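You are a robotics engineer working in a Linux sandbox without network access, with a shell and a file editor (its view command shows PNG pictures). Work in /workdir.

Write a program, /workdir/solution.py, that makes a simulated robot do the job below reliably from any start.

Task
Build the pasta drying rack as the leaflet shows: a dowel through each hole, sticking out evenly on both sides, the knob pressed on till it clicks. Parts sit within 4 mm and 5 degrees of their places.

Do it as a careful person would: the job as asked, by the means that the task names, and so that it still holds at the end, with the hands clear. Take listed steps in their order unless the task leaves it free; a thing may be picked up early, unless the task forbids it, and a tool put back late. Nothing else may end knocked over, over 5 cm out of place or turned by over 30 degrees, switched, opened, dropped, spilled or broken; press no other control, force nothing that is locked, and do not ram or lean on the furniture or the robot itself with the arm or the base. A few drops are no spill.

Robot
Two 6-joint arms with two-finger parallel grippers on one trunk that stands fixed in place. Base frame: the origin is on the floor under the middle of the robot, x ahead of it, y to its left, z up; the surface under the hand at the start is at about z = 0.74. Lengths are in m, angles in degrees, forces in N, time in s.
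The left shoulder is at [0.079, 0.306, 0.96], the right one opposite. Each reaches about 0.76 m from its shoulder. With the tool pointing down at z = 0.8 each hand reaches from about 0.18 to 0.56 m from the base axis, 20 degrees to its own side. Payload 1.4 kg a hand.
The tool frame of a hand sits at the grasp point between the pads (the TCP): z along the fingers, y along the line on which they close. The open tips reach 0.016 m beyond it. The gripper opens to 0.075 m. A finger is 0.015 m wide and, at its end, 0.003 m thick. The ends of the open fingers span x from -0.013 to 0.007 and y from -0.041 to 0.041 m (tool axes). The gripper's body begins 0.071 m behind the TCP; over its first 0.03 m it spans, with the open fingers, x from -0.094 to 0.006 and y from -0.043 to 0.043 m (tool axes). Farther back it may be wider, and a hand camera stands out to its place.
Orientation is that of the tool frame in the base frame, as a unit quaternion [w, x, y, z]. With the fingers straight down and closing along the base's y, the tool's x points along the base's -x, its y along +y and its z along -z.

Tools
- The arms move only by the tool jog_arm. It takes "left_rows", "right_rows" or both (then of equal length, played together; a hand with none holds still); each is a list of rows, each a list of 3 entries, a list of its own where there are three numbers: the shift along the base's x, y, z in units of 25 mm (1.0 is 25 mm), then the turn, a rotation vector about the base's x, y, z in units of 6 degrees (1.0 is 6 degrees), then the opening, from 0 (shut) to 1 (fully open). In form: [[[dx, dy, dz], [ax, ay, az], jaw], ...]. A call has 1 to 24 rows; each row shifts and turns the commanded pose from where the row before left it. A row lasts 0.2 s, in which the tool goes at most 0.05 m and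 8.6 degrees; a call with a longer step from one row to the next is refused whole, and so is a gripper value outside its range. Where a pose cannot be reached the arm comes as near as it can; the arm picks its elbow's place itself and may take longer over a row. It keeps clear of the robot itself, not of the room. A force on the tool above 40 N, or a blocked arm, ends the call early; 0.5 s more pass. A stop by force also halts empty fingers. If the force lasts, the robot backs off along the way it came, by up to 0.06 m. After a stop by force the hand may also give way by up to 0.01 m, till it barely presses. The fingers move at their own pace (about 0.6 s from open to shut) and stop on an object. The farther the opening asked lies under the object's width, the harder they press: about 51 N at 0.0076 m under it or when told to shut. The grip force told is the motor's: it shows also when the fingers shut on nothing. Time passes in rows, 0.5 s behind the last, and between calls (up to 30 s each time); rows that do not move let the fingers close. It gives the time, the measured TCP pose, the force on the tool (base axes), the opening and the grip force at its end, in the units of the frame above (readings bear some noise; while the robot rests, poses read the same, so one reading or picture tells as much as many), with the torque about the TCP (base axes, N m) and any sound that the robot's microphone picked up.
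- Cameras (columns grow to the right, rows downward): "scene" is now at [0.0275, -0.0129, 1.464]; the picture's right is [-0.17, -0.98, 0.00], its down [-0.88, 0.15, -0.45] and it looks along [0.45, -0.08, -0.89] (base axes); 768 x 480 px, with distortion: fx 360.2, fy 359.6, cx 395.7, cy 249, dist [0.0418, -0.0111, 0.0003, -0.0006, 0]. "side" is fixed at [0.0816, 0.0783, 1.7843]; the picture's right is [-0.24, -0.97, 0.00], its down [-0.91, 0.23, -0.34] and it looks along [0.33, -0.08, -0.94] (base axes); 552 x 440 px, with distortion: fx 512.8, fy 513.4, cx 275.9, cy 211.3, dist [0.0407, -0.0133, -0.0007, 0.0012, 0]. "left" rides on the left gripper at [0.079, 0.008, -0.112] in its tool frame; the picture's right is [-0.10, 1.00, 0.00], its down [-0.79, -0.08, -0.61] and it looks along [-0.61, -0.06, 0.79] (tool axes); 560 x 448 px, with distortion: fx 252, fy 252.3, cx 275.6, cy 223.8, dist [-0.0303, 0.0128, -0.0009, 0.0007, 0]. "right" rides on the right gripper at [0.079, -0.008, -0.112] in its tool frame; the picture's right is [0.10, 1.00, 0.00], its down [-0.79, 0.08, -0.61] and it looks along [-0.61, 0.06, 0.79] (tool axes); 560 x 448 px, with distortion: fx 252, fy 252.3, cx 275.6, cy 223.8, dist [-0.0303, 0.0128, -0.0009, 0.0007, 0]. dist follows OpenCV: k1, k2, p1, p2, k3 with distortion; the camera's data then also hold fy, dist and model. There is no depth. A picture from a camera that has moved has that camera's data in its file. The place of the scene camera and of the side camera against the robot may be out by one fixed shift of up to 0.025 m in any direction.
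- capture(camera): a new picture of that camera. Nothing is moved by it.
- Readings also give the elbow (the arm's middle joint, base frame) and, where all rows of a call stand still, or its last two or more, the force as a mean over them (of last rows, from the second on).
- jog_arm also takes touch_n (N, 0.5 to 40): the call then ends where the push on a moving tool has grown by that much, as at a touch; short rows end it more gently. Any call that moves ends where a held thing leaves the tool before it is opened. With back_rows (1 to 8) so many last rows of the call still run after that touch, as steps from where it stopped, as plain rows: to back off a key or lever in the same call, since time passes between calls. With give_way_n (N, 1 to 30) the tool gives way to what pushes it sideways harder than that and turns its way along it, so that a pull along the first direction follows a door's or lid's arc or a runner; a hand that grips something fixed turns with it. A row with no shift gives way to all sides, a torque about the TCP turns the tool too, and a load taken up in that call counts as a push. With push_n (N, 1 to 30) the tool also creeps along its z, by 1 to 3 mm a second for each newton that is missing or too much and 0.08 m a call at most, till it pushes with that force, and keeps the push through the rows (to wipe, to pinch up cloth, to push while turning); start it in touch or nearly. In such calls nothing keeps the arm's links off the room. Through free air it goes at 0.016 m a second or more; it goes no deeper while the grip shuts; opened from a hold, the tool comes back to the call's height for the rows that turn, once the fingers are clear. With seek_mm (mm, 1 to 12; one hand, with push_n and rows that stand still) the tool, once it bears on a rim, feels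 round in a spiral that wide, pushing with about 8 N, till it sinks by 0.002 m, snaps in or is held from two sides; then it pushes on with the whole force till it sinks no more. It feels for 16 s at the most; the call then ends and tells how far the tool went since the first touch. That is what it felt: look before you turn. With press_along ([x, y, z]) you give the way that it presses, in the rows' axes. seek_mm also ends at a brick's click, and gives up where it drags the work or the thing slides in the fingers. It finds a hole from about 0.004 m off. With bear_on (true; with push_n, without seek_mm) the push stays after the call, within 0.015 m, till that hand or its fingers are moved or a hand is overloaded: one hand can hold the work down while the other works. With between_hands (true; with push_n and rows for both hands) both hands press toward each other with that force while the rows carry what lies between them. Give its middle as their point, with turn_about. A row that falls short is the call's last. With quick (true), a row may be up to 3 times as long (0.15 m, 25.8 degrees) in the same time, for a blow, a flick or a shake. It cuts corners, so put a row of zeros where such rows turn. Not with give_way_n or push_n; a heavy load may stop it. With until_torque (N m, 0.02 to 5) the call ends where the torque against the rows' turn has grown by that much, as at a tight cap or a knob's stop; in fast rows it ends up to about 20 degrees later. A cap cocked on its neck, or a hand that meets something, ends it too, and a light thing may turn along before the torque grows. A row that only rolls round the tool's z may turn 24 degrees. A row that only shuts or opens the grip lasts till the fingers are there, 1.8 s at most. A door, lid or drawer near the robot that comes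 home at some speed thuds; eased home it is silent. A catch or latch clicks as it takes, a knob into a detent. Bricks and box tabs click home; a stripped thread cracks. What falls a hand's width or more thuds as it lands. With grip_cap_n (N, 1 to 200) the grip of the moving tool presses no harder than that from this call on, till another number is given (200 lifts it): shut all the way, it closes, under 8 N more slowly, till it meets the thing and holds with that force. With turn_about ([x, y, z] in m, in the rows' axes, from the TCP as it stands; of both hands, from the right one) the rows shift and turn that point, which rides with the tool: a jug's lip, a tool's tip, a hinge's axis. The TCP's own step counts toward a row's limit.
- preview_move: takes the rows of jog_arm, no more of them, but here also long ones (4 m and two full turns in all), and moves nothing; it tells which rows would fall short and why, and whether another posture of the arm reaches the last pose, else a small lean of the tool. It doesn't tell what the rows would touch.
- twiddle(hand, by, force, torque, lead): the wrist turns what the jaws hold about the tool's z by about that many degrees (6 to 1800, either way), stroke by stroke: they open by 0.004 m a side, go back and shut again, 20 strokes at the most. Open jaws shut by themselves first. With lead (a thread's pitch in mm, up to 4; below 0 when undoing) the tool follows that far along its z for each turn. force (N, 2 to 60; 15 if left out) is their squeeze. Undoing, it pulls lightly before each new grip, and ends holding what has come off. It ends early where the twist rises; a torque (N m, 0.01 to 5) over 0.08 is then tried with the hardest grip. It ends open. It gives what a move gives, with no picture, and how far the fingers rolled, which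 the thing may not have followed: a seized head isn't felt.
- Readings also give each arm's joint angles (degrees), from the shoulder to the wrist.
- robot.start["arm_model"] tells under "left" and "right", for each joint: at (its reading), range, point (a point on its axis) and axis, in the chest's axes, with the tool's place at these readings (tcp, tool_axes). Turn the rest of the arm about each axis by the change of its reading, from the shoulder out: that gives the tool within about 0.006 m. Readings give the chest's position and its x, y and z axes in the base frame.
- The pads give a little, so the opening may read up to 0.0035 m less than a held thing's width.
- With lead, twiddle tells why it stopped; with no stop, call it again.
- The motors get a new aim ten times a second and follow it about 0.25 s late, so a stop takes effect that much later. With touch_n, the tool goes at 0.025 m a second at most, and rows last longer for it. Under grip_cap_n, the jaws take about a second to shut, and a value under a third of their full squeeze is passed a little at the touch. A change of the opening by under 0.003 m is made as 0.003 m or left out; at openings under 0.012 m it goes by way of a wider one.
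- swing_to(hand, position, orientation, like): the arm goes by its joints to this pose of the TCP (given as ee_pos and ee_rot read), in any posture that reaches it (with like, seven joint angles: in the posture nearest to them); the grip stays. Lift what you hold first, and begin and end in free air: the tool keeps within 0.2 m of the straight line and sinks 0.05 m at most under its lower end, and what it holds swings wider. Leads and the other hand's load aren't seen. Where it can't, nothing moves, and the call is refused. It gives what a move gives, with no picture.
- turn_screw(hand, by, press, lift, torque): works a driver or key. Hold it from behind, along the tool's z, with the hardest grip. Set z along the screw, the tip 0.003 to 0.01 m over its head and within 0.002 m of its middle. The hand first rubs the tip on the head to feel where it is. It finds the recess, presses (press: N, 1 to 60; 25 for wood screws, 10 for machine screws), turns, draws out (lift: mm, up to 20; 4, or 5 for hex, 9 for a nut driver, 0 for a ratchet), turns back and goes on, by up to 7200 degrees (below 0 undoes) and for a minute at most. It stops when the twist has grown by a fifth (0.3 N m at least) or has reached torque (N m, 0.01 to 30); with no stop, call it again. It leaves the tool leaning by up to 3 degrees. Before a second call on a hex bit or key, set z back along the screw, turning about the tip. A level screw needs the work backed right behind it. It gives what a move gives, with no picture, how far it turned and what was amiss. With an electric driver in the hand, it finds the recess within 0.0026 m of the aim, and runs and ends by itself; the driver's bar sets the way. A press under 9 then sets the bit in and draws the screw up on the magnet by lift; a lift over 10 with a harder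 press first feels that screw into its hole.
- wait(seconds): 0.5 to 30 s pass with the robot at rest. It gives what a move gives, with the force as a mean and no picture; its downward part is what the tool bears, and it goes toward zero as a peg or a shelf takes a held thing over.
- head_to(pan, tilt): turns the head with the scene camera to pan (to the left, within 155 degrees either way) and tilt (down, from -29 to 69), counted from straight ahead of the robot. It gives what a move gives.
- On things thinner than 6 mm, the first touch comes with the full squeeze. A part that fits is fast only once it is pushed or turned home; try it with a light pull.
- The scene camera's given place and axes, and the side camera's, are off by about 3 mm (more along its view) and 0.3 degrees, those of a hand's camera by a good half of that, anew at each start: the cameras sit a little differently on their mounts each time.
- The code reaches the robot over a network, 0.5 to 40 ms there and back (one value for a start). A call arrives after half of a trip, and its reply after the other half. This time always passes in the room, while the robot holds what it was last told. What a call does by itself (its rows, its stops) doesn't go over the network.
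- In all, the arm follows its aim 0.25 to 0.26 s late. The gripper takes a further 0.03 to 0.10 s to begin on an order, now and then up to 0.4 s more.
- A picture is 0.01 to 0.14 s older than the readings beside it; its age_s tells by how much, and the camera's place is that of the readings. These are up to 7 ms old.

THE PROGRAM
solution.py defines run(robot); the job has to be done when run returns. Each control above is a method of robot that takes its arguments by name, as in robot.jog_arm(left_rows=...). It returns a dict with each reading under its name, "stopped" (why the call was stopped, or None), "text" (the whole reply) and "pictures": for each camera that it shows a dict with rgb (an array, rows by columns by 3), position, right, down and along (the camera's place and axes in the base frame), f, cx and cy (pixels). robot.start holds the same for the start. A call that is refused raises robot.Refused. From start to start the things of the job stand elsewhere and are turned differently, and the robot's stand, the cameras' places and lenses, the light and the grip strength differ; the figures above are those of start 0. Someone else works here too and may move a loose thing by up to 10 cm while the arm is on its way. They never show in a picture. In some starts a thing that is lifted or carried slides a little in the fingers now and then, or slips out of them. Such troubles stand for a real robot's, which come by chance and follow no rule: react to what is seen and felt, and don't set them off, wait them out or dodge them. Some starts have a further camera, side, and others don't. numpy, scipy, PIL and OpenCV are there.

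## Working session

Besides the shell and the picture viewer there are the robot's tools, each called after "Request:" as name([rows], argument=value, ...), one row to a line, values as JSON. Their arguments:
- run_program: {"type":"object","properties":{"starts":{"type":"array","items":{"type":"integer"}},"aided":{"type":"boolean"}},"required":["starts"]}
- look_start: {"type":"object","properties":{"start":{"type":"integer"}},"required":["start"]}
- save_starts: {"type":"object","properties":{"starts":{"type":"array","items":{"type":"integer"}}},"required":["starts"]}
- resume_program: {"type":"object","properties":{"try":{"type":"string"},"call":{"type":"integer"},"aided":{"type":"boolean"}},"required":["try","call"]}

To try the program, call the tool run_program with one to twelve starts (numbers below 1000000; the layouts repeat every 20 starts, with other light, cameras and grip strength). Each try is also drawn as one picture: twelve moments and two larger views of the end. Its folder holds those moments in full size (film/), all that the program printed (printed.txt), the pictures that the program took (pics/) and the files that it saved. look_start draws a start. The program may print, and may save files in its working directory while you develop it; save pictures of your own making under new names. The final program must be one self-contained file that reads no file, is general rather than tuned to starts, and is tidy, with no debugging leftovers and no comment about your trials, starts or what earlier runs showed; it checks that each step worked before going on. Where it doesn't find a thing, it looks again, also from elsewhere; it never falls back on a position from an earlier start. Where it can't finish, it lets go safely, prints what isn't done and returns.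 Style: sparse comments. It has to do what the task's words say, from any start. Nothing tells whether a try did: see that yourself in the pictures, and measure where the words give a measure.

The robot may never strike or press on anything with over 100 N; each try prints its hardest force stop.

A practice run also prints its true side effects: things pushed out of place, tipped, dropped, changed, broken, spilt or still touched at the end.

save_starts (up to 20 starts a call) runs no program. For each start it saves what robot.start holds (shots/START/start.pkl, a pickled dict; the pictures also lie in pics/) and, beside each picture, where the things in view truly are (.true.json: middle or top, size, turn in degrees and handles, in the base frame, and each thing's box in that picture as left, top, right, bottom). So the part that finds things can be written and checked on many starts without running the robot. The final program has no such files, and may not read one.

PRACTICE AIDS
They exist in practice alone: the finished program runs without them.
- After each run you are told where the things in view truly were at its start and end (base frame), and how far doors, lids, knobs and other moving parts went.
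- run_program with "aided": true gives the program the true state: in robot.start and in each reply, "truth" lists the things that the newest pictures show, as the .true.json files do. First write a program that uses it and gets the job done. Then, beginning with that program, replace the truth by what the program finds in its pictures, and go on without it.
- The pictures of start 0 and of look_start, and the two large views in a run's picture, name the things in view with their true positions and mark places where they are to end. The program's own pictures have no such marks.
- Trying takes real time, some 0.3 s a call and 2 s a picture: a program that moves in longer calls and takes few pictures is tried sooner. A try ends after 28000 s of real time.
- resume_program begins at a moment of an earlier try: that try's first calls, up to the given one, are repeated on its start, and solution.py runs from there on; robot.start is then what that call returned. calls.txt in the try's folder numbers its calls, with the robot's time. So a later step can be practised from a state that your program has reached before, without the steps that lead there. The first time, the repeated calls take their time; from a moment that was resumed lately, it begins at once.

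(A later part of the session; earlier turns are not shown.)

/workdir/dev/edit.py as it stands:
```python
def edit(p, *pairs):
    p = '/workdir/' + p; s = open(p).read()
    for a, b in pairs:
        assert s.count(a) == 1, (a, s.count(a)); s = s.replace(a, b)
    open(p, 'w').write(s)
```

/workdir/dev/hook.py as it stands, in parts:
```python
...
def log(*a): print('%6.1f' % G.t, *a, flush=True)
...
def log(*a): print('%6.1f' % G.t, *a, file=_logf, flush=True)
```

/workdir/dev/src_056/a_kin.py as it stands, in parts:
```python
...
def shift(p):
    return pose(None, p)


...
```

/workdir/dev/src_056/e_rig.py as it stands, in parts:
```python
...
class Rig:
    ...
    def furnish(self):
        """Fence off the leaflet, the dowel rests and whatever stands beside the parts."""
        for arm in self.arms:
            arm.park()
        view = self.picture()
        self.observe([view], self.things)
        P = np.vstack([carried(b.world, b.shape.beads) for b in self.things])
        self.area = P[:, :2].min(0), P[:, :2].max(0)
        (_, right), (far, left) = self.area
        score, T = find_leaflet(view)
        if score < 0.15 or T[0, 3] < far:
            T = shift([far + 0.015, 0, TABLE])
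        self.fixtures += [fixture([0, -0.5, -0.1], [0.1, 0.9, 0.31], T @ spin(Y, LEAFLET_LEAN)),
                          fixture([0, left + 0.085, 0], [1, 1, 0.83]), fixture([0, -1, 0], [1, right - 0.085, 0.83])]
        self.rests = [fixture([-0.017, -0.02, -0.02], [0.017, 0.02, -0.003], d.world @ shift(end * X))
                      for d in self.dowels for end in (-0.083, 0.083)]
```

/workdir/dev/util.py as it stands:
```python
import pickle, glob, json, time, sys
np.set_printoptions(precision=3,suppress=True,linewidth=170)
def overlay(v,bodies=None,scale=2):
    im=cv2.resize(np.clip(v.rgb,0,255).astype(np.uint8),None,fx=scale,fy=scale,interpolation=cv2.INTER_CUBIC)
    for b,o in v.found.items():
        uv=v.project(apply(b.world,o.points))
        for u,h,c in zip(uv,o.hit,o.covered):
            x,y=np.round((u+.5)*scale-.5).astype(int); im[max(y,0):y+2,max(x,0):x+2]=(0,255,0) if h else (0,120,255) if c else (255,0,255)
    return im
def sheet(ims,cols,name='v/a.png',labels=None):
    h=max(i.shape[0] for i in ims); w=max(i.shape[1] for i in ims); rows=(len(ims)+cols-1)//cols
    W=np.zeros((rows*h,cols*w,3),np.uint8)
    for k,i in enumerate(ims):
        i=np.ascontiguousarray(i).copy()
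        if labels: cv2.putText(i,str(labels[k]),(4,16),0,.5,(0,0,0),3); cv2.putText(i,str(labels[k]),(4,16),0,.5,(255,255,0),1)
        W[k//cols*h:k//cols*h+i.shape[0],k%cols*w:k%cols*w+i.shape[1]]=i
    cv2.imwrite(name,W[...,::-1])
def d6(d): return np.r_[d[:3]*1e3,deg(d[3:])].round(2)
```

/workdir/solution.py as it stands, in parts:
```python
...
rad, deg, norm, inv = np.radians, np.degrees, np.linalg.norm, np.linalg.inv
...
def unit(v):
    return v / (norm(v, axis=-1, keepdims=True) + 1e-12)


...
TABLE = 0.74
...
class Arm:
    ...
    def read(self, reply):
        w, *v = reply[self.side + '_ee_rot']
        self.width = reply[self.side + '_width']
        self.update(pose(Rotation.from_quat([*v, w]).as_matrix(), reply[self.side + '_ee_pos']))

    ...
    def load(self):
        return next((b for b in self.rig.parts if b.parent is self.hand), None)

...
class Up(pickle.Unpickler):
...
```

```bash
cd /workdir && cat dev/off2.py; cat > dev/an43.py <<'E'
import sys,glob,pickle
exec(open('/workdir/solution.py').read().split("_logf = open")[0])
for d in sorted(glob.glob('/workdir/runs/%s*'%sys.argv[1])):
    u=Up(open(d+'/ck4.pkl','rb')); u.robot=None; j,*_=u.load()
    rec=pickle.load(open(d+'/rec.pkl','rb'))
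    L=[o for r in rec for v in r['views'] for o in v[-1] if o['name']=='leaflet']
    F=[o for r in rec for v in r['views'] for o in v[-1] if o['name']=='rack foot']
    T=j.fixtures[3].T
    if not L: print(d,'no leaflet truth',T[:3,3]); continue
    o=L[0]; c=np.array(o['centre']); a=rad(o['yaw']+90); n=np.array([np.cos(a),np.sin(a),0]); p=c-n*0.0965; p[2]=TABLE
    fx=unit(T[:3,0]*[1,1,0])
    f=j.foot.place; 
    print(d[-12:],'true front at foot y: %.3f'%(p[0]-(f[1]-p[1])*n[1]/n[0]),'fence %.3f'%(T[0,3]-(f[1]-T[1,3])*fx[1]/fx[0]),'foot err',((f-F[0]['centre'])*1e3)[:2].round(0),'far %.3f'%j.area[1][0], 'moved', (np.array(L[-1]['centre'])-c)*1e3)
E
python dev/an43.py 057; python dev/an43.py 054
```

```text
import pickle,sys,time,json,glob
exec(''.join(open(f).read() for f in sorted(glob.glob('/workdir/src/[a-f]_*.py'))))
exec(open('/workdir/dev/util.py').read())
class Fake:
    Refused=KeyError
    def __init__(s,n): s.start=pickle.load(open(f'/workdir/shots/{n}/start.pkl','rb'))
def truth(n):
    T={}
    for f in sorted(glob.glob(f'/workdir/shots/{n}/pics/*.true.json')):
        for o in json.load(open(f))['things']: T[(o['name'],tuple(np.round(o['centre'],3)))]=o
    return list(T.values())
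_lf=find_leaflet
FRONT={0:.585,9:.68,10:.66,11:.53,17:.63}
def staged(n):
    j=Job(Fake(n)); k=0; front=FRONT.get(n)
    for o in truth(n):
        c=np.array(o['centre']); m=o['name']
        if m=='rack foot': j.foot.T=pose(turn(Z,o['yaw']),[*c[:2],TABLE])
        if m=='rack post': R=turn(Z,o['yaw']+90)@LYING; j.post.T=pose(R,c-R@[0,0,.141])
        if m=='red knob': j.knob.T=shift(c)
        if m=='long dowel': j.dowels[k].T=pose(turn(Z,o['yaw']),c); k+=1
        if m=='leaflet': front=c[0]-.093
    j.missing=[]
    for a in j.arms: a.update(a.chain.forward(PARKED)[0]); a.aim=a.told
    j.picture=lambda a=None:None; j.observe=lambda *a:[]
    globals()['find_leaflet']=lambda v:(1,shift([front,0,TABLE]))
    j.furnish(); j.front=front
    return j
def steps(j,spot,first):
    with j.belief.supposing():
        j.knob.T=shift(-Z)
        p=j.plan([j.foot],None,spot@spin(Z,[0,180])); s=' F%s%.0f'%(p.arm.side[0] if p.arm else '-',p.comfort)
        j.foot.T=spot
        for k in range(-1,8):
            host,bodies,seats=(j.foot,[j.post],SEATED) if k<0 else (j.post,j.spare_dowels(),threaded(k))
            p=j.plan(bodies,host,seats,None if k<0 else [first.other if k%2 else first])
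            if not p.body: s+=' FAIL'; break
            e=j.pick_comfort(p.arm,p.body); g=np.argmin(abs(HANDLING[p.body.shape].grasps-p.grasp).sum((1,2)))
            p.body.parent,p.body.T=host,p.seat; c=p.arm.side[0]
            s+=' %s%.0f(%.0f g%d)'%(c.upper() if k>=0 and p.body.world[0,0]<0 else c,p.comfort,e[:,g].max(),g)
    return s
class Replay:
    Refused=KeyError
    def __init__(s,f): s.start,s.last,s.cap=pickle.load(open(f,'rb'))
    def capture(s,camera): return s.cap
def replayed(n):
    r=Replay(glob.glob(f'/workdir/runs/*_start{n}/data.pkl')[-1]); j=Job(r)
    for a in j.arms: a.read(r.last)
    return j
/057_start11 true front at foot y: 0.543 fence 0.548 foot err [0. 5.] far 0.520 moved [0. 0. 0.]
/057_start13 true front at foot y: 0.583 fence 0.619 foot err [-4.  7.] far 0.604 moved [12.  3.  0.]
/057_start15 true front at foot y: 0.588 fence 0.599 foot err [ 6. -3.] far 0.547 moved [0. 0. 0.]
/057_start22 true front at foot y: 0.489 fence 0.484 foot err [-8. -4.] far 0.437 moved [0. 0. 0.]
/057_start23 true front at foot y: 0.526 fence 0.524 foot err [-7. -4.] far 0.484 moved [0. 0. 0.]
/057_start25 true front at foot y: 0.485 fence 0.481 foot err [-5.  7.] far 0.459 moved [0. 0. 0.]
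/057_start26 true front at foot y: 0.527 fence 0.528 foot err [-3.  2.] far 0.502 moved [0. 0. 0.]
/057_start27 true front at foot y: 0.480 fence 0.485 foot err [1. 2.] far 0.473 moved [0. 0. 0.]
/057_start28 true front at foot y: 0.583 fence 0.582 foot err [-2.  2.] far 0.561 moved [0. 0. 0.]
/054_start20 true front at foot y: 0.595 fence 0.610 foot err [8. 1.] far 0.578 moved [0. 0. 0.]
/054_start21 true front at foot y: 0.535 fence 0.549 foot err [  9. -13.] far 0.498 moved [0. 0. 0.]
/054_start22 true front at foot y: 0.489 fence 0.484 foot err [-8. -4.] far 0.436 moved [0. 0. 0.]
/054_start24 true front at foot y: 0.491 fence 0.510 foot err [16.  5.] far 0.460 moved [0. 0. 0.]
/054_start29 true front at foot y: 0.679 fence 0.686 foot err [ 2. 11.] far 0.647 moved [0. 0. 0.]
/054_start32 true front at foot y: 0.597 fence 0.608 foot err [6. 4.] far 0.575 moved [0. 0. 0.]
/054_start37 true front at foot y: 0.635 fence 0.634 foot err [-4. -3.] far 0.605 moved [0. 0. 0.]
/054_start38 true front at foot y: 0.628 fence 0.634 foot err [2. 9.] far 0.612 moved [0. 0. 0.]
/054_start39 true front at foot y: 0.486 fence 0.487 foot err [-4.  2.] far 0.469 moved [0. 0. 0.]
```

```bash
cd /workdir && python - <<'E'
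exec(open('dev/edit.py').read())
edit('src/e_rig.py',("""        if score < 0.15 or T[0, 3] < far:
            T = shift([far + 0.015, 0, TABLE])""","""        if score < 0.15 or T[0, 3] < far - 0.045:
            T = shift([far + 0.01, 0, TABLE])"""))
E
dev/mk.sh 'G.verbose=False'
```

```text
(no output)
```

Request:
run_program(starts=[22,13], aided=true)

```text
start 22: the program ran to its end; ended at 973 s after 779 calls; force stops 0; side effects: none; picture: runs/058_start22/film.png
truly, at the start (base frame, m): rack foot middle [0.26, -0.149, 0.755], turned -175.0 degrees; rack post middle [0.327, -0.03, 0.754], turned -91.0 degrees; long dowel middle [0.297, 0.177, 0.757], turned -2.0 degrees; long dowel middle [0.295, 0.137, 0.757], turned -2.0 degrees; long dowel middle [0.287, -0.33, 0.757], turned -5.0 degrees; long dowel middle [0.284, -0.37, 0.757], turned -5.0 degrees; long dowel middle [0.293, 0.097, 0.757], turned -2.0 degrees; long dowel middle [0.292, 0.058, 0.757], turned -2.0 degrees; long dowel middle [0.281, -0.41, 0.757], turned -5.0 degrees; long dowel middle [0.278, -0.449, 0.757], turned -5.0 degrees; red knob middle [0.396, -0.23, 0.756], turned 64.0 degrees; dowel rest middle [0.294, 0.118, 0.748], turned -92.0 degrees; dowel rest middle [0.283, -0.389, 0.748], turned -95.0 degrees; long peppermint stick middle [0.415, 0.246, 0.758], turned -90.0 degrees; leaflet middle [0.585, -0.16, 0.873], turned -91.0 degrees; short peppermint stick middle [0.27, 0.362, 0.769], turned -90.0 degrees
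truly, at the end (base frame, m): rack foot middle [0.301, -0.181, 0.755], turned 135.0 degrees; rack post middle [0.301, -0.181, 0.889], turned 135.0 degrees; long dowel middle [0.302, -0.181, 1.0], turned 44.0 degrees; long dowel middle [0.303, -0.18, 0.952], turned 45.0 degrees; long dowel middle [0.302, -0.182, 0.832], turned -45.0 degrees; long dowel middle [0.302, -0.181, 0.88], turned -44.0 degrees; long dowel middle [0.302, -0.181, 0.904], turned 45.0 degrees; long dowel middle [0.301, -0.182, 0.856], turned 45.0 degrees; long dowel middle [0.302, -0.181, 0.928], turned -45.0 degrees; long dowel middle [0.302, -0.181, 0.976], turned -45.0 degrees; red knob middle [0.301, -0.181, 1.036], turned 20.0 degrees; gingerbread man middle [0.195, 0.418, 0.778], turned -90.0 degrees; fir tree cookie middle [0.245, 0.418, 0.779], turned -90.0 degrees; surfboard cookie middle [0.295, 0.418, 0.783], turned -90.0 degrees; short peppermint stick middle [0.22, 0.362, 0.769], turned -90.0 degrees; short peppermint stick middle [0.27, 0.362, 0.769], turned -90.0 degrees

start 13: the program ran to its end; ended at 1384 s after 1004 calls; force stops 0; side effects: none; picture: runs/058_start13/film.png
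truly, at the start (base frame, m): rack foot middle [0.456, -0.011, 0.755], turned -90.0 degrees; rack post middle [0.38, 0.123, 0.754], turned -94.0 degrees; long dowel middle [0.392, 0.325, 0.757], turned 1.0 degrees; long dowel middle [0.392, 0.285, 0.757], turned 1.0 degrees; long dowel middle [0.453, -0.204, 0.757], turned 6.0 degrees; long dowel middle [0.457, -0.244, 0.757], turned 6.0 degrees; long dowel middle [0.392, 0.245, 0.757], turned 1.0 degrees; long dowel middle [0.393, 0.206, 0.757], turned 1.0 degrees; long dowel middle [0.461, -0.284, 0.757], turned 6.0 degrees; long dowel middle [0.465, -0.323, 0.757], turned 6.0 degrees; red knob middle [0.355, -0.059, 0.756], turned 93.0 degrees; dowel rest middle [0.392, 0.266, 0.748], turned -89.0 degrees; dowel rest middle [0.459, -0.264, 0.748], turned -84.0 degrees; leaflet middle [0.681, 0.053, 0.873], turned -91.0 degrees; long peppermint stick middle [0.515, 0.396, 0.758], turned -90.0 degrees
truly, at the end (base frame, m): rack foot middle [0.404, -0.033, 0.755], turned -136.0 degrees; rack post middle [0.405, -0.033, 0.889], turned -136.0 degrees; long dowel middle [0.404, -0.033, 0.976], turned 44.0 degrees; long dowel middle [0.404, -0.032, 0.928], turned 44.0 degrees; long dowel middle [0.404, -0.032, 0.856], turned -46.0 degrees; long dowel middle [0.405, -0.033, 0.904], turned 135.0 degrees; long dowel middle [0.404, -0.033, 0.88], turned 44.0 degrees; long dowel middle [0.405, -0.032, 0.832], turned 44.0 degrees; long dowel middle [0.404, -0.033, 0.952], turned -46.0 degrees; long dowel middle [0.404, -0.032, 1.0], turned -46.0 degrees; red knob middle [0.405, -0.033, 1.036], turned -29.0 degrees; short peppermint stick middle [0.32, 0.512, 0.769], turned -90.0 degrees; gingerbread man middle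 [0.295, 0.568, 0.778], turned -90.0 degrees; fir tree cookie middle [0.345, 0.568, 0.779], turned -90.0 degrees; short peppermint stick middle [0.37, 0.512, 0.769], turned -90.0 degrees; cookie rack middle [0.345, 0.55, 0.747], turned -90.0 degrees
```

```bash
cd /workdir; cat > dev/scan.sh <<'E'
#!/bin/bash
for d in /workdir/runs/$1*; do echo "== $(basename $d)"; grep -h "TROUBLE\|REGRIP\|JAM\|twist\|TRUTH moved\|ASTRAY\|!!\|force\|slid \|put " $d/log.txt | grep -v "put off" | cut -c1-190; grep TRUE $d/log.txt | tail -1; done
E
chmod +x dev/scan.sh; dev/scan.sh 058
```

```text
== 058_start13
  79.0   see x4 7r f 78/78 p 292/303 d0 124/126 d1 70/86 d2 120/126 d3 102/108 d4 6/14 | moved [ 0.5  0.2 -0.1  0.   0.   0.1] ASTRAY d4
 120.0  put k [ 357.07 -154.56  756.  ]
 130.6    TRUTH moved red knob [355. -59. 756.] 93.0 -> [ 361. -159.  756.] 33.0 @ pic 16
 141.1  put f [397.07 -22.56 740.  ]
 151.7    TRUTH moved rack foot [456. -11. 755.] -90.0 -> [402. -30. 755.] -136.0 @ pic 23
 221.9    TRUTH moved rack foot [402. -30. 755.] -136.0 -> [405. -33. 755.] -136.0 @ pic 45
 325.9    slid 79 dowel -3
 535.3  REGRIP [ 4.13 -4.14 -0.05]
 746.4    twist [20.95 21.03  0.74]
 840.5  slide 136(1.9/-0.4) 116(1.8/-0.1) 100(1.6/-0.0) 86(1.7/1.7) 66(1.8/1.6) JAM 43(1.7/0.8) TW 35(1.7/1.3) TW 24(1.9/1.2) TW 13(1.9/1.0) TW 2(1.6/1.2) TW 1(0.6/-0.7) TW 2(1.4/-0.0) TW 1(
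 979.5  REGRIP [ 2.19  2.24 -0.  ]
1030.1  REGRIP [ 2.69  2.77 -0.01]
1086.7  REGRIP [ 2.61  2.68 -0.01]
1184.3  REGRIP [ 3.48  3.57 -0.  ]
1328.2    !! ['heard: snap']
1384.3    TRUE post [405. -33. 889.] 0:0.7 1:-1.4 2:-0.7 3:0.0 4:-0.0 5:-0.7 6:-0.7 7:-1.4 | est 0.6 -0.9 -1.3 0.9 -0.2 -0.2 -0.2 -1.4
== 058_start22
  41.1    slid 3 dowel -9
  44.5    slid 4 dowel 12
 105.1  put k [ 430.   -149.93  756.  ]
 115.1    TRUTH moved red knob [ 396. -230.  756.] 64.0 -> [ 439. -146.  756.] 80.0 @ pic 16
 129.9  put f [ 290.   -184.93  740.  ]
 138.8    TRUTH moved rack foot [ 260. -149.  755.] -175.0 -> [ 301. -181.  755.] 135.0 @ pic 23
 685.1    slid 203 204 dowel -16
 702.3  REGRIP [-12.58  12.32   0.13]
 916.3    !! ['heard: snap']
 972.5    TRUE post [ 301. -181.  889.] 0:1.4 1:-0.7 2:0.7 3:0.7 4:0.7 5:2.1 6:0.7 7:0.7 | est 0.7 -0.9 0.5 1.0 0.7 1.1 0.7 0.1
```

```bash
cd /workdir && grep -v "checkpoint\|held width" runs/058_start13/log.txt | sed -n '/STEP 8/,$p' | cut -c1-230; sed -n '/STEP 14/,/STEP 15/p' runs/058_start22/log.txt | cut -c1-230
```

```text
 221.9 STEP 8 thread 0 0.0052
 221.9  pick d0 left grasp 15 comfort 19 [384.71 214.57 756.38]
 232.2    ERR 46 d0 [10. -9. -1.]
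 233.7    ERR 47 d0 [11. -9. -1.]
 241.9    ERR 48 49 d0 [ 7. -7. -1.]
 241.9  enter d0 left comfort 19 way [-0.71 -0.71 -0.03]
 245.6    ERR 50 51 f [ 2.  9. -0.]
 252.7    ERR 52 f [ 2.  8. -0.]
 254.1    ERR 53 f [ 2.  8. -0.]
 255.7    ERR 54 f [ 2.  8. -0.]
 257.2    ERR 55 f [ 2.  8. -0.]
 258.6    ERR 56 f [ 2.  8. -0.]
 259.9    ERR 57 f [ 2.  8. -0.]
 261.2    ERR 58 f [ 2.  8. -0.]
 262.5    ERR 59 f [ 2.  8. -0.]
 269.4    ERR 60 f [ 2.  8. -0.]
 269.4  entered [99.1 96.   3.9  0.4  1.1  0.5]
 272.3    ERR 61 f [ 2.  8. -0.]
 274.5    ERR 62 f [ 2.  8. -0.]
 276.8    ERR 63 f [ 2.  8. -0.]
 278.9    ERR 64 f [ 2.  8. -0.]
 281.2    ERR 65 f [ 2.  8. -0.]
 283.4    ERR 66 f [ 1.  8. -0.]
 285.6    ERR 67 f [1. 8. 0.]
 287.0    ERR 68 f [1. 8. 0.]
 288.4    ERR 69 f [1. 8. 0.]
 290.4  slide 138(1.4/0.0) 119(1.7/0.1) 99(1.6/0.1) 81(1.6/1.7) 60(1.9/0.2) 43(1.9/1.7) 23(1.8/1.8) 4(2.0/1.8) 2(2.1/1.8) 1(-2.0/-1.8) foot [-0.4 -0.6  0.3]
 293.3    ERR 70 71 f [ 2.  8. -0.]
 293.3    TRUE post [404. -32. 889.] 0:-2.8 | est -2.5
 293.3 STEP 9 thread 1 0.0052
 293.3  pick d4 right grasp 16 comfort 17 [ 451.49 -196.85  756.65]
 303.4    ERR 72 d4 [ 1. -8. -0.]
 304.9    ERR 73 d4 [ 1. -7. -0.]
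 312.1    ERR 74 75 d4 [-1. -8. -1.]
 312.1  enter d4 right comfort 17 way [-0.71  0.71 -0.03]
 317.1    ERR 76 77 d4 [ 1.  0. -3.] f [ 2.  8. -0.]
 324.5    ERR 78 d4 [ 2. -1. -3.] f [ 2.  8. -0.]
 325.9    slid 79 dowel -3
 325.9    ERR 79 d4 [ 3. -1. -3.] f [ 2.  8. -0.]
 328.4    ERR 80 d4 [ 3. -1. -3.] f [ 2.  8. -0.]
 330.1    ERR 81 d4 [ 2. -2. -3.] f [ 2.  8. -0.]
 331.4    ERR 82 d4 [ 3. -2. -3.] f [ 2.  8. -0.]
 332.7    ERR 83 d4 [ 3. -2. -3.] f [ 2.  8. -0.]
 334.0    ERR 84 d4 [ 2. -1. -3.] f [ 2.  8. -0.]
 340.9    ERR 85 d4 [ 3. -1. -3.] f [ 3.  8. -0.]
 340.9  entered [ 97.6 -97.    3.7  -0.2   0.3   0.1]
 343.6    ERR 86 f [ 3.  8. -0.]
 345.7    ERR 87 f [ 3.  8. -0.]
 347.7    ERR 88 f [ 3.  8. -0.]
 349.7    ERR 89 f [ 3.  9. -0.]
 351.8    ERR 90 f [ 3.  8. -0.]
 353.8    ERR 91 f [ 3.  9. -0.]
 355.8    ERR 92 f [ 3.  9. -0.]
 357.2    ERR 93 f [ 3.  9. -0.]
 359.0  slide 137(1.3/-0.3) 120(1.4/-0.2) 101(1.5/0.2) 81(1.4/-0.1) 62(1.5/0.0) 44(1.5/1.2) 26(1.8/1.5) 4(1.7/0.6) 1(1.7/1.0) foot [0.  0.6 0. ]
 361.9    TRUE post [405. -33. 889.] 0:-2.1 1:-0.7 | est -3.0 -0.5
 361.9 STEP 10 thread 2 0.0052
 361.9  pick d2 left grasp 14 comfort 24 [383.5  252.98 757.01]
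 371.9    ERR 96 d2 [ 10. -10.  -0.]
 373.4    ERR 97 d2 [ 10. -10.  -0.]
 381.6    ERR 98 99 d2 [ 8. -7. -0.]
 381.6  enter d2 left comfort 24 way [-0.71 -0.7  -0.03]
 385.1    ERR 100 101 d2 [-2. -2.  3.] f [ 2.  8. -0.]
 392.4    ERR 102 d2 [-2. -2.  3.] f [ 2.  8. -0.]
 394.0    ERR 103 d2 [-2. -2.  2.] f [ 2.  8. -0.]
 398.4    ERR 104 d2 [-2. -2.  2.] f [ 2.  8. -0.]
 400.2    ERR 105 f [ 2.  8. -0.]
 401.5    ERR 106 d2 [-1. -2.  2.] f [ 2.  8. -0.]
 402.8    ERR 107 d2 [-2. -3.  2.] f [ 2.  8. -0.]
 404.1    ERR 108 d2 [-2. -2.  3.] f [ 2.  8. -0.]
 405.4    ERR 109 d2 [-2. -3.  3.] f [ 2.  8. -0.]
 406.8    ERR 110 d2 [-2. -2.  3.] f [ 2.  8. -0.]
 408.1    ERR 111 d2 [-2. -2.  3.] f [ 2.  8. -0.]
 414.9    ERR 112 d2 [-1. -2.  3.] f [ 2.  8. -0.]
 414.9  entered [97.  95.8  2.7 -0.8 -0.1 -0.3]
 417.9    ERR 113 f [ 2.  7. -0.]
 420.1    ERR 114 d2 [-1. -2.  2.] f [ 2.  7. -0.]
 422.3    ERR 115 f [ 2.  8. -0.]
 424.5    ERR 116 f [ 2.  7. -0.]
 426.6    ERR 117 f [ 2.  7. -0.]
 428.8    ERR 118 f [ 2.  7. -0.]
 431.1    ERR 119 f [ 2.  7. -0.]
 432.4    ERR 120 f [ 2.  6. -0.]
 434.3  slide 137(1.6/0.0) 117(1.4/0.6) 99(1.5/1.3) 76(1.8/-0.0) 60(1.6/1.7) 41(1.7/1.8) 22(1.8/1.8) 2(1.9/1.8) 1(1.9/1.8) foot [ 0.8 -1.   0.2]
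 437.2    ERR 121 122 d2 [-6. -1. -0.]
 437.2    TRUE post [405. -33. 889.] 0:-3.5 1:-0.7 2:-2.8 | est -3.2 -0.7 3.6
 437.2 STEP 11 thread 3 0.0052
 437.2  pick d5 right grasp 16 comfort 17 [ 456.84 -237.11  756.8 ]
 447.4    ERR 123 d5 [ 0. -7. -0.]
 448.9    ERR 124 d5 [ 0. -7. -0.]
 455.1    ERR 125 126 d5 [-1. -8. -1.]
 455.1  enter d5 right comfort 17 way [ 0.71 -0.71 -0.03]
 464.8    ERR 127 128 d5 [ 0. -0.  4.] f [ 2.  8. -0.]
 470.0    ERR 129 d5 [ 2. -0.  3.] f [ 2.  8. -0.]
 471.4    ERR 130 d5 [5. 1. 3.] f [ 2.  8. -0.]
 477.8    ERR 131 d5 [6. 0. 3.] f [ 2.  8. -0.]
 479.1    ERR 132 d5 [7. 1. 2.] f [ 2.  8. -0.]
 480.6    ERR 133 d5 [7. 1. 2.] f [ 2.  8. -0.]
 481.9    ERR 134 d5 [7. 1. 2.] f [ 2.  8. -0.]
 488.8    ERR 135 d5 [7. 0. 1.] f [ 2.  8. -0.]
 488.8  entered [-96.1  97.8   3.8   0.   -0.4  -0.1]
 491.7    ERR 136 d5 [7. 0. 2.] f [ 2.  9. -0.]
 493.9    ERR 137 d5 [7. 0. 2.] f [ 2.  9. -0.]
 496.1    ERR 138 d5 [8. 0. 1.] f [ 2.  8. -0.]
 498.3    ERR 139 d5 [7. 1. 1.] f [ 2.  9. -0.]
 500.5    ERR 140 d5 [7. 0. 1.] f [ 2.  8. -0.]
 502.8    ERR 141 d5 [ 7.  0. -1.] f [ 2.  9. -0.]
 504.8    ERR 142 d5 [7. 0. 0.] f [ 2.  9. -0.]
 506.6  slide 137(1.8/0.4) 117(1.8/0.4) 97(1.8/0.5) 77(1.7/0.4) 56(1.6/0.4) 37(1.9/0.4) 16(2.0/0.4) 0(2.0/0.5) foot [0.  0.6 0.2]
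 509.5    ERR 143 144 d2 [-6. -1. -0.]
 509.5   see x1 143l 144s f 29/31 p 231/263 d0 82/82 d2 66/72 d4 122/141 d5 152/169 | moved [ 0.1 -1.1 -0.  -0.   0.  -0.2] 
 524.8    ERR 145 d2 [-6. -1. -0.]
 535.3    ERR 146 d2 [-6. -1. -0.]
 535.3  REGRIP [ 4.13 -4.14 -0.05]
 544.0    ERR 147 d2 [-5. -1. -0.]
 545.6    ERR 148 d2 [-5. -1. -0.]
 553.9    ERR 149 f [ 2.  8. -0.]
 556.2    ERR 150 f [ 2.  8. -0.]
 558.0  slide 7(1.4/0.6) 1(1.5/0.7) foot [-0.2  0.   0. ]
 560.9    ERR 151 152 d2 [-4. -1. -1.] d5 [ 3. -0.  1.]
 560.9    TRUE post [404. -33. 889.] 0:-2.8 1:-0.7 2:-1.4 3:0.7 | est -3.2 -0.9 2.1 3.8
 560.9 STEP 12 thread 4 0.0052
 560.9  pick d3 left grasp 14 comfort 25 [382.68 293.16 756.92]
 569.7    ERR 153 d3 [11. -8. -0.]
 572.2    ERR 154 d3 [11. -9. -0.]
 577.6    ERR 155 156 d3 [ 7. -7.  0.]
 577.6  enter d3 left comfort 25 way [-0.71 -0.71 -0.02]
 580.7    ERR 157 158 d3 [-1. -3.  5.] f [ 2.  8. -0.]
 586.8    ERR 159 d3 [-1. -2.  2.] f [ 2.  8. -0.]
 588.4    ERR 160 d3 [-2. -1.  4.] f [ 2.  8. -0.]
 595.7    ERR 161 d3 [-1. -3.  3.] f [ 2.  8. -0.]
 597.3    ERR 162 d3 [-1. -1.  3.] f [ 2.  8. -0.]
 598.6    ERR 163 d3 [-1. -2.  3.] f [ 2.  8. -0.]
 605.4    ERR 164 f [ 3.  8. -0.]
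 605.4  entered [95.  95.2  4.5  0.3 -0.1 -0.4]
 608.6    ERR 165 f [ 3.  8. -0.]
 610.8    ERR 166 f [ 3.  8. -0.]
 613.0    ERR 167 f [ 3.  8. -0.]
 615.2    ERR 168 f [ 3.  8. -0.]
 617.4    ERR 169 f [ 3.  8. -0.]
 619.6    ERR 170 f [ 3.  8. -0.]
 621.8    ERR 171 f [ 3.  8. -0.]
 623.2    ERR 172 f [ 3.  8. -0.]
 625.8    ERR 173 f [ 3.  8. -0.]
 627.2    ERR 174 f [ 3.  8. -0.]
 629.0  slide 134(1.6/0.0) 114(1.5/0.3) 95(1.7/0.1) 76(1.6/0.2) 55(1.8/0.1) 42(1.8/1.7) 22(1.8/1.8) 2(1.8/1.8) 4(1.2/-0.2) 2(1.7/-0.2) 0(-1.7/0.2) foot [0.5 0.6 0.2]
 632.3    ERR 175 176 d2 [-4. -0. -1.] d5 [5. 0. 0.]
 632.3    TRUE post [405. -33. 889.] 0:-3.6 1:-1.4 2:-2.2 3:0.0 4:0.0 | est -3.1 -0.9 2.0 4.4 0.1
 632.3 STEP 13 thread 5 0.0052
 632.3  pick d7 right grasp 16 comfort 17 [ 461.54 -276.95  756.6 ]
 649.7  enter d7 right comfort 17 way [-0.71  0.71 -0.02]
 654.0    ERR 181 182 f [ 2.  8. -0.]
 660.9    ERR 183 d7 [ 1. -1. -4.] f [ 2.  8. -0.]
 662.3    ERR 184 d7 [ 2. -1. -2.] f [ 2.  8. -0.]
 667.9    ERR 185 d7 [ 0. -1. -3.] f [ 2.  8. -0.]
 669.7    ERR 186 d7 [ 0. -2. -4.] f [ 2.  8. -0.]
 671.1    ERR 187 d7 [ 1. -1. -4.] f [ 2.  8. -0.]
 678.0    ERR 188 d7 [ 1. -1. -3.] f [ 2.  8. -0.]
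 678.0  entered [ 96.2 -96.    2.4  -0.1   0.4   0. ]
 680.9    ERR 189 f [ 2.  8. -0.]
 682.9    ERR 190 f [ 2.  8. -0.]
 685.0    ERR 191 f [ 2.  8. -0.]
 687.0    ERR 192 f [ 2.  8. -0.]
 689.0    ERR 193 f [ 2.  8. -0.]
 691.0    ERR 194 f [ 2.  8. -0.]
 693.0    ERR 195 f [ 2.  8. -0.]
 694.4    ERR 196 f [ 2.  8. -0.]
 696.2  slide 136(1.5/-0.3) 119(1.8/0.2) 99(1.6/-0.1) 78(1.7/-0.0) 58(1.7/0.0) 41(1.9/0.4) 22(1.8/0.8) 2(1.9/0.4) 1(-1.7/-0.2) foot [-0.2  0.2 -0.1]
 699.1    ERR 197 198 d2 [-3. -1. -0.] d5 [ 4. -1.  0.]
 699.1    TRUE post [404. -33. 889.] 0:-2.1 1:-0.7 2:-1.4 3:0.7 4:-0.7 5:-1.4 | est -3.2 -0.9 1.9 4.4 0.2 -2.0
 699.1 STEP 14 thread 6 0.0052
 699.1  pick d1 left grasp 14 comfort 24 [380.69 332.9  757.05]
 708.9    ERR 199 d1 [12. -9. -0.]
 710.4    ERR 200 d1 [13. -9. -0.]
 715.7    ERR 201 202 d1 [ 8. -9. -1.]
 715.7  enter d1 left comfort 25 way [-0.71 -0.71 -0.03]
 719.0    ERR 203 204 d1 [-1. -2.  3.] f [ 2.  8. -0.]
 724.8    ERR 205 f [ 2.  8. -0.]
 726.2    ERR 206 d1 [-1. -2.  2.] f [ 2.  8. -0.]
 732.8    ERR 207 d1 [-1. -3.  2.] f [ 2.  8. -0.]
 734.3    ERR 208 f [ 2.  8. -0.]
 735.6    ERR 209 f [ 2.  8. -0.]
 736.9    ERR 210 d1 [-1. -3.  1.] f [ 2.  8. -0.]
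 738.2    ERR 211 d1 [-2. -3.  2.] f [ 2.  8. -0.]
 739.5    ERR 212 d1 [-1. -3.  1.] f [ 2.  8. -0.]
 746.4    ERR 213 f [ 4.  7. -0.]
 746.4    twist [20.95 21.03  0.74]
 760.6    ERR 214 215 d1 [-3. -2.  3.] f [ 3.  7. -0.]
 764.5    ERR 216 d1 [-1. -2.  3.] f [ 3.  7. -0.]
 765.9    ERR 217 f [ 3.  7. -0.]
 772.4    ERR 218 f [ 3.  7. -0.]
 774.2    ERR 219 f [ 3.  7. -0.]
 775.5    ERR 220 f [ 3.  7. -0.]
 776.8    ERR 221 f [ 3.  7. -0.]
 783.7    ERR 222 f [ 3.  7. -0.]
 783.7  entered [97.5 94.6  1.5 -0.1 -0.3 -0.7]
 786.8    ERR 223 f [ 3.  7. -0.]
 789.0    ERR 224 f [ 3.  7. -0.]
 791.2    ERR 225 f [ 3.  7. -0.]
 793.3    ERR 226 f [ 3.  8. -0.]
 795.5    ERR 227 f [ 3.  8. -0.]
 800.7    ERR 228 d1 [-3. -0.  0.] f [ 3.  8. -0.]
 806.6    ERR 229 d1 [-3. -0. -0.] f [ 3.  8. -0.]
 811.8    ERR 230 d1 [-4. -0. -1.] f [3. 8. 0.]
 816.9    ERR 231 d1 [-4.  1. -0.] f [2. 9. 0.]
 822.0    ERR 232 f [3. 9. 0.]
 827.2    ERR 233 f [3. 8. 0.]
 833.5    ERR 234 f [ 3.  8. -0.]
 838.7    ERR 235 f [ 3.  8. -0.]
 840.5  slide 136(1.9/-0.4) 116(1.8/-0.1) 100(1.6/-0.0) 86(1.7/1.7) 66(1.8/1.6) JAM 43(1.7/0.8) TW 35(1.7/1.3) TW 24(1.9/1.2) TW 13(1.9/1.0) TW 2(1.6/1.2) TW 1(0.6/-0.7) TW 2(1.4/-0.0) TW 1(1.8/0.1) foot [-0.8  0.2 -0.5]
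 843.4    ERR 236 237 d2 [-6. -1. -0.] d3 [-4. -1. -0.] d5 [ 4. -1.  0.]
 843.4    TRUE post [404. -33. 889.] 0:-2.8 1:0.0 2:-4.2 3:0.7 4:-3.5 5:-0.7 6:-2.8 | est -3.1 -0.9 2.0 4.4 0.5 -1.6 -1.7
 843.4 STEP 15 thread 7 0.0052
 843.4  pick d6 right grasp 16 comfort 15 [ 466.24 -317.24  756.34]
 853.3    ERR 238 d6 [-1. -6. -1.]
 863.0    ERR 240 241 d6 [-5. -7. -1.]
 863.0  enter d6 right comfort 19 way [-0.71  0.71 -0.02]
 867.5    ERR 242 243 f [ 2.  7. -0.]
 874.4    ERR 244 d6 [-1. -2. -4.] f [ 2.  7. -0.]
 875.8    ERR 245 d6 [-2. -2. -3.] f [ 2.  7. -0.]
 877.8    ERR 246 d6 [-2. -1. -3.] f [ 2.  7. -0.]
 879.5    ERR 247 d6 [-2. -1. -3.] f [ 2.  7. -0.]
 880.8    ERR 248 d6 [-2. -1. -3.] f [ 2.  7. -0.]
 882.1    ERR 249 d6 [-1. -1. -3.] f [ 2.  7. -0.]
 883.4    ERR 250 d6 [-2. -1. -3.] f [ 2.  7. -0.]
 890.2    ERR 251 f [ 2.  7. -0.]
 890.2  entered [ 96.2 -97.    2.9   0.1   0.1  -0.2]
 893.2    ERR 252 f [3. 7. 0.]
 895.1    ERR 253 f [3. 7. 0.]
 897.1    ERR 254 f [2. 7. 0.]
 899.1    ERR 255 f [3. 7. 0.]
 901.1    ERR 256 f [3. 7. 0.]
 903.0    ERR 257 f [3. 6. 0.]
 905.0    ERR 258 f [3. 6. 0.]
 906.4    ERR 259 f [3. 6. 0.]
 908.2  slide 137(1.5/-0.3) 118(1.6/-0.0) 98(1.6/-0.0) 78(1.7/0.1) 60(1.9/0.5) 45(1.8/1.4) 22(1.8/0.9) 1(2.3/0.7) 1(1.9/0.9) foot [ 0.3 -0.3 -0. ]
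 911.1    ERR 260 261 d2 [-7. -0. -1.] d3 [-5. -0. -1.] d5 [ 4. -0. -1.] d6 [-4.  1. -0.]
 911.1   see x1 260l 261s f 82/85 p 115/126 d0 108/108 d1 76/91 d2 78/95 d3 66/86 d4 156/179 d5 156/194 d6 120/140 d7 168/193 | moved [-1.1  0.2 -0.1  0.1  0.2  0.1] 
 911.1    TRUE post [405. -33. 889.] 0:-3.5 1:-0.7 2:-5.0 3:0.7 4:-4.2 5:-0.7 6:-4.2 7:-1.4 | est -3.2 -0.8 1.9 4.1 0.5 -1.4 -2.9 1.3
 911.1 STEP 16 even_out
 920.2    ERR 262 d2 [-4. -0. -1.] d5 [ 4. -0. -1.] d6 [-4.  0. -1.]
 931.4    ERR 263 d2 [-5. -0. -1.] d5 [ 4. -0. -1.] d6 [-4.  1. -0.]
 945.2    ERR 264 d2 [-4. -0. -1.]
 945.2   see x1 264l f 14/14 p 85/94 d0 20/20 d1 51/51 d2 30/36 d3 32/33 d4 80/94 d5 96/100 d6 90/96 d7 103/105 | moved [-1.   0.2 -0.1  0.  -0.  -0.2] 
 956.6    ERR 265 d2 [-3. -0. -1.]
 979.5  REGRIP [ 2.19  2.24 -0.  ]
1001.8    ERR 270 f [ 1.  7. -0.]
1004.2    ERR 271 f [ 1.  7. -0.]
1005.7    ERR 272 f [ 1.  7. -0.]
1007.5  slide 2(1.6/0.4) 2(1.7/1.4) 1(-1.8/-0.4) foot [-0.2  0.3 -0.2]
1030.1  REGRIP [ 2.69  2.77 -0.01]
1058.7    ERR 279 f [ 1.  7. -0.]
1060.8    ERR 280 f [ 2.  7. -0.]
1062.4  slide 3(0.9/0.4) 1(1.1/0.4) foot [0.2 0.2 0. ]
1086.7  REGRIP [ 2.61  2.68 -0.01]
1104.3    ERR 287 f [ 2.  8. -1.]
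1106.7    ERR 288 f [ 1.  8. -1.]
1108.4  slide 3(1.6/0.3) 0(-1.6/-0.5) foot [-0.5 -0.9 -0.2]
1184.3  REGRIP [ 3.48  3.57 -0.  ]
1219.2    ERR 299 f [ 2.  8. -1.]
1221.5    ERR 300 f [ 3.  8. -1.]
1223.3  slide 4(1.3/0.3) 1(1.5/0.2) foot [ 0.5  0.6 -0.1]
1251.7   see x2 304r f 46/47 p 77/83 d0 91/94 d1 62/68 d2 80/88 d3 87/94 d4 61/71 d5 46/63 d6 38/40 d7 31/33 | moved [-0.1 -1.  -0.   0.1  0.  -0.2] 
1277.2    TRUE post [405. -33. 889.] 0:0.7 1:-1.4 2:-0.7 3:0.0 4:-0.0 5:-0.7 6:-0.7 7:-1.4 | est 0.6 -0.8 -1.4 0.7 -0.2 -0.3 -1.1 -1.3
1277.2 STEP 17 press_knob
1277.2  pick k right grasp 7 comfort 18 [ 357.44 -155.76  756.2 ]
1292.1    ERR 309 310 k [ 6. -1. -2.]
1292.1  enter k right comfort 18 way [-0.01  0.   -1.  ]
1297.8    ERR 311 312 f [ 3.  8. -1.]
1303.4    ERR 313 314 f [ 3.  8. -1.]
1304.8    ERR 315 316 f [ 3.  8. -1.]
1311.7    ERR 317 318 f [ 2.  8. -1.]
1313.3    ERR 319 320 f [ 2.  8. -1.]
1319.7    ERR 321 322 f [ 2.  8. -1.]
1319.7  entered [ 0.8  0.1  1.   0.3 -1.4 -0.1]
1328.2    !! ['heard: snap']
1333.5    TRUE post [405. -33. 889.] 0:0.7 1:-1.4 2:-0.7 3:0.0 4:-0.0 5:-0.7 6:-0.7 7:-1.4 | est 0.6 -0.7 -1.4 0.8 -0.2 -0.3 -1.2 -1.3
1333.5 STEP 18 even_out
1377.7    TRUE post [405. -33. 889.] 0:0.7 1:-1.4 2:-0.7 3:0.0 4:-0.0 5:-0.7 6:-0.7 7:-1.4 | est 0.6 -0.9 -1.3 0.9 -0.2 -0.2 -0.2 -1.4
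1377.7 STEP 19 get_ready
1384.3    TRUE post [405. -33. 889.] 0:0.7 1:-1.4 2:-0.7 3:0.0 4:-0.0 5:-0.7 6:-0.7 7:-1.4 | est 0.6 -0.9 -1.3 0.9 -0.2 -0.2 -0.2 -1.4
 604.2 STEP 14 thread 6 0.0052
 604.2  pick d6 right grasp 14 comfort 24 [ 267.79 -454.1   756.95]
 617.1    ERR 175 d6 [11.  7. -0.]
 618.5    ERR 176 d6 [11.  7. -0.]
 623.5    ERR 177 178 d6 [11.  4.  1.]
 623.5  held width 0.0087
 623.5  enter d6 right comfort 24 way [-0.71  0.7  -0.02]
 628.0    ERR 179 180 d6 [6. 0. 0.] f [ 6. 10.  1.]
 628.0    inhand 179 180 d6 [ 5.9  0.  -0.8 -0.   0.4 -0.1]
 636.6    ERR 181 d6 [ 9.  1. -1.] f [ 6. 10.  1.]
 638.0    ERR 182 d6 [10.  1. -1.] f [ 6. 10.  1.]
 640.7    ERR 183 d6 [10. -0. -2.] f [ 6. 10.  1.]
 642.0    ERR 184 d6 [10. -0. -1.] f [ 6. 10.  1.]
 643.5    ERR 185 d6 [10. -1. -2.] f [ 6. 10.  1.]
 650.2    ERR 186 d6 [ 9. -0. -1.] f [5. 9. 1.]
 650.2  entered [  99.8 -100.4    4.     1.3    1.     0.2]
 652.9    ERR 187 d6 [11. -0. -1.] f [ 4. 10.  1.]
 655.0    ERR 188 d6 [11. -0. -1.] f [ 5. 10.  1.]
 657.1    ERR 189 d6 [12. -1. -1.] f [ 4. 10.  1.]
 659.1    ERR 190 d6 [14. -1. -1.] f [ 4. 10.  1.]
 661.2    ERR 191 d6 [13. -0. -1.] f [ 4. 10.  1.]
 663.3    ERR 192 d6 [14. -0. -1.] f [ 4. 10.  1.]
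 665.0    ERR 193 d6 [13.  0. -1.] f [ 4. 10.  1.]
 666.5    ERR 194 d6 [15. -1. -1.] f [ 4. 11.  1.]
 668.9    ERR 195 d6 [13. -1. -1.] f [ 4. 10.  1.]
 670.4    ERR 196 d6 [13. -0. -1.] f [ 4. 10.  1.]
 671.7    ERR 197 d6 [14. -0. -1.] f [ 4. 10.  1.]
 674.3    ERR 198 d6 [14. -1. -1.] f [ 3. 10.  1.]
 675.6    ERR 199 d6 [15. -0.  0.] f [ 4. 10.  1.]
 678.0    ERR 200 d6 [14. -1. -1.] f [ 4. 10.  1.]
 679.3    ERR 201 d6 [14. -0. -1.] f [ 4. 10.  1.]
 680.6    ERR 202 d6 [14. -0. -0.] f [ 3. 10.  1.]
 682.3  slide 140(1.4/1.2) 121(1.7/1.0) 97(1.7/-0.1) 76(1.7/-0.1) 54(1.6/-0.2) 35(1.8/-0.2) 12(1.8/-0.1) 6(1.7/1.3) 4(1.1/0.1) 5(1.3/1.2) 4(1.6/1.9) 7(1.2/-0.2) 2(1.4/0.6) 2(0.7/0.2) 2(1.1/0.2) 1(2.0/0.1) 1(-1.4/-0.2) foot [ 1.2 -
 685.1    slid 203 204 dowel -16
 685.1   see x2 203l 204s f 40/42 p 77/82 d1 36/38 d2 95/107 d3 136/153 d4 34/36 d5 96/106 d6 122/136 d7 78/78 | moved [-1.8  1.6 -0.1  0.1  0.  -0.2] 
 702.3  REGRIP [-12.58  12.32   0.13]
 720.3    ERR 209 f [6. 9. 0.]
 723.3    ERR 210 f [6. 9. 0.]
 724.9    ERR 211 f [6. 9. 0.]
 727.4    ERR 212 f [6. 9. 0.]
 728.7    ERR 213 f [5. 9. 0.]
 730.3  slide 17(1.4/-0.3) 5(2.1/0.6) 2(1.2/0.1) 2(1.3/0.3) 1(1.3/0.3) foot [ 0.3 -0.   0. ]
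 733.1    TRUE post [ 301. -181.  889.] 0:1.4 1:-0.7 2:0.7 3:0.7 4:1.4 5:0.7 6:1.4 | est 0.8 -1.1 0.3 0.9 -0.0 -0.4 0.1
 733.1 checkpoint 14 call 604 cpu 80
 733.1 STEP 15 thread 7 0.0052
```

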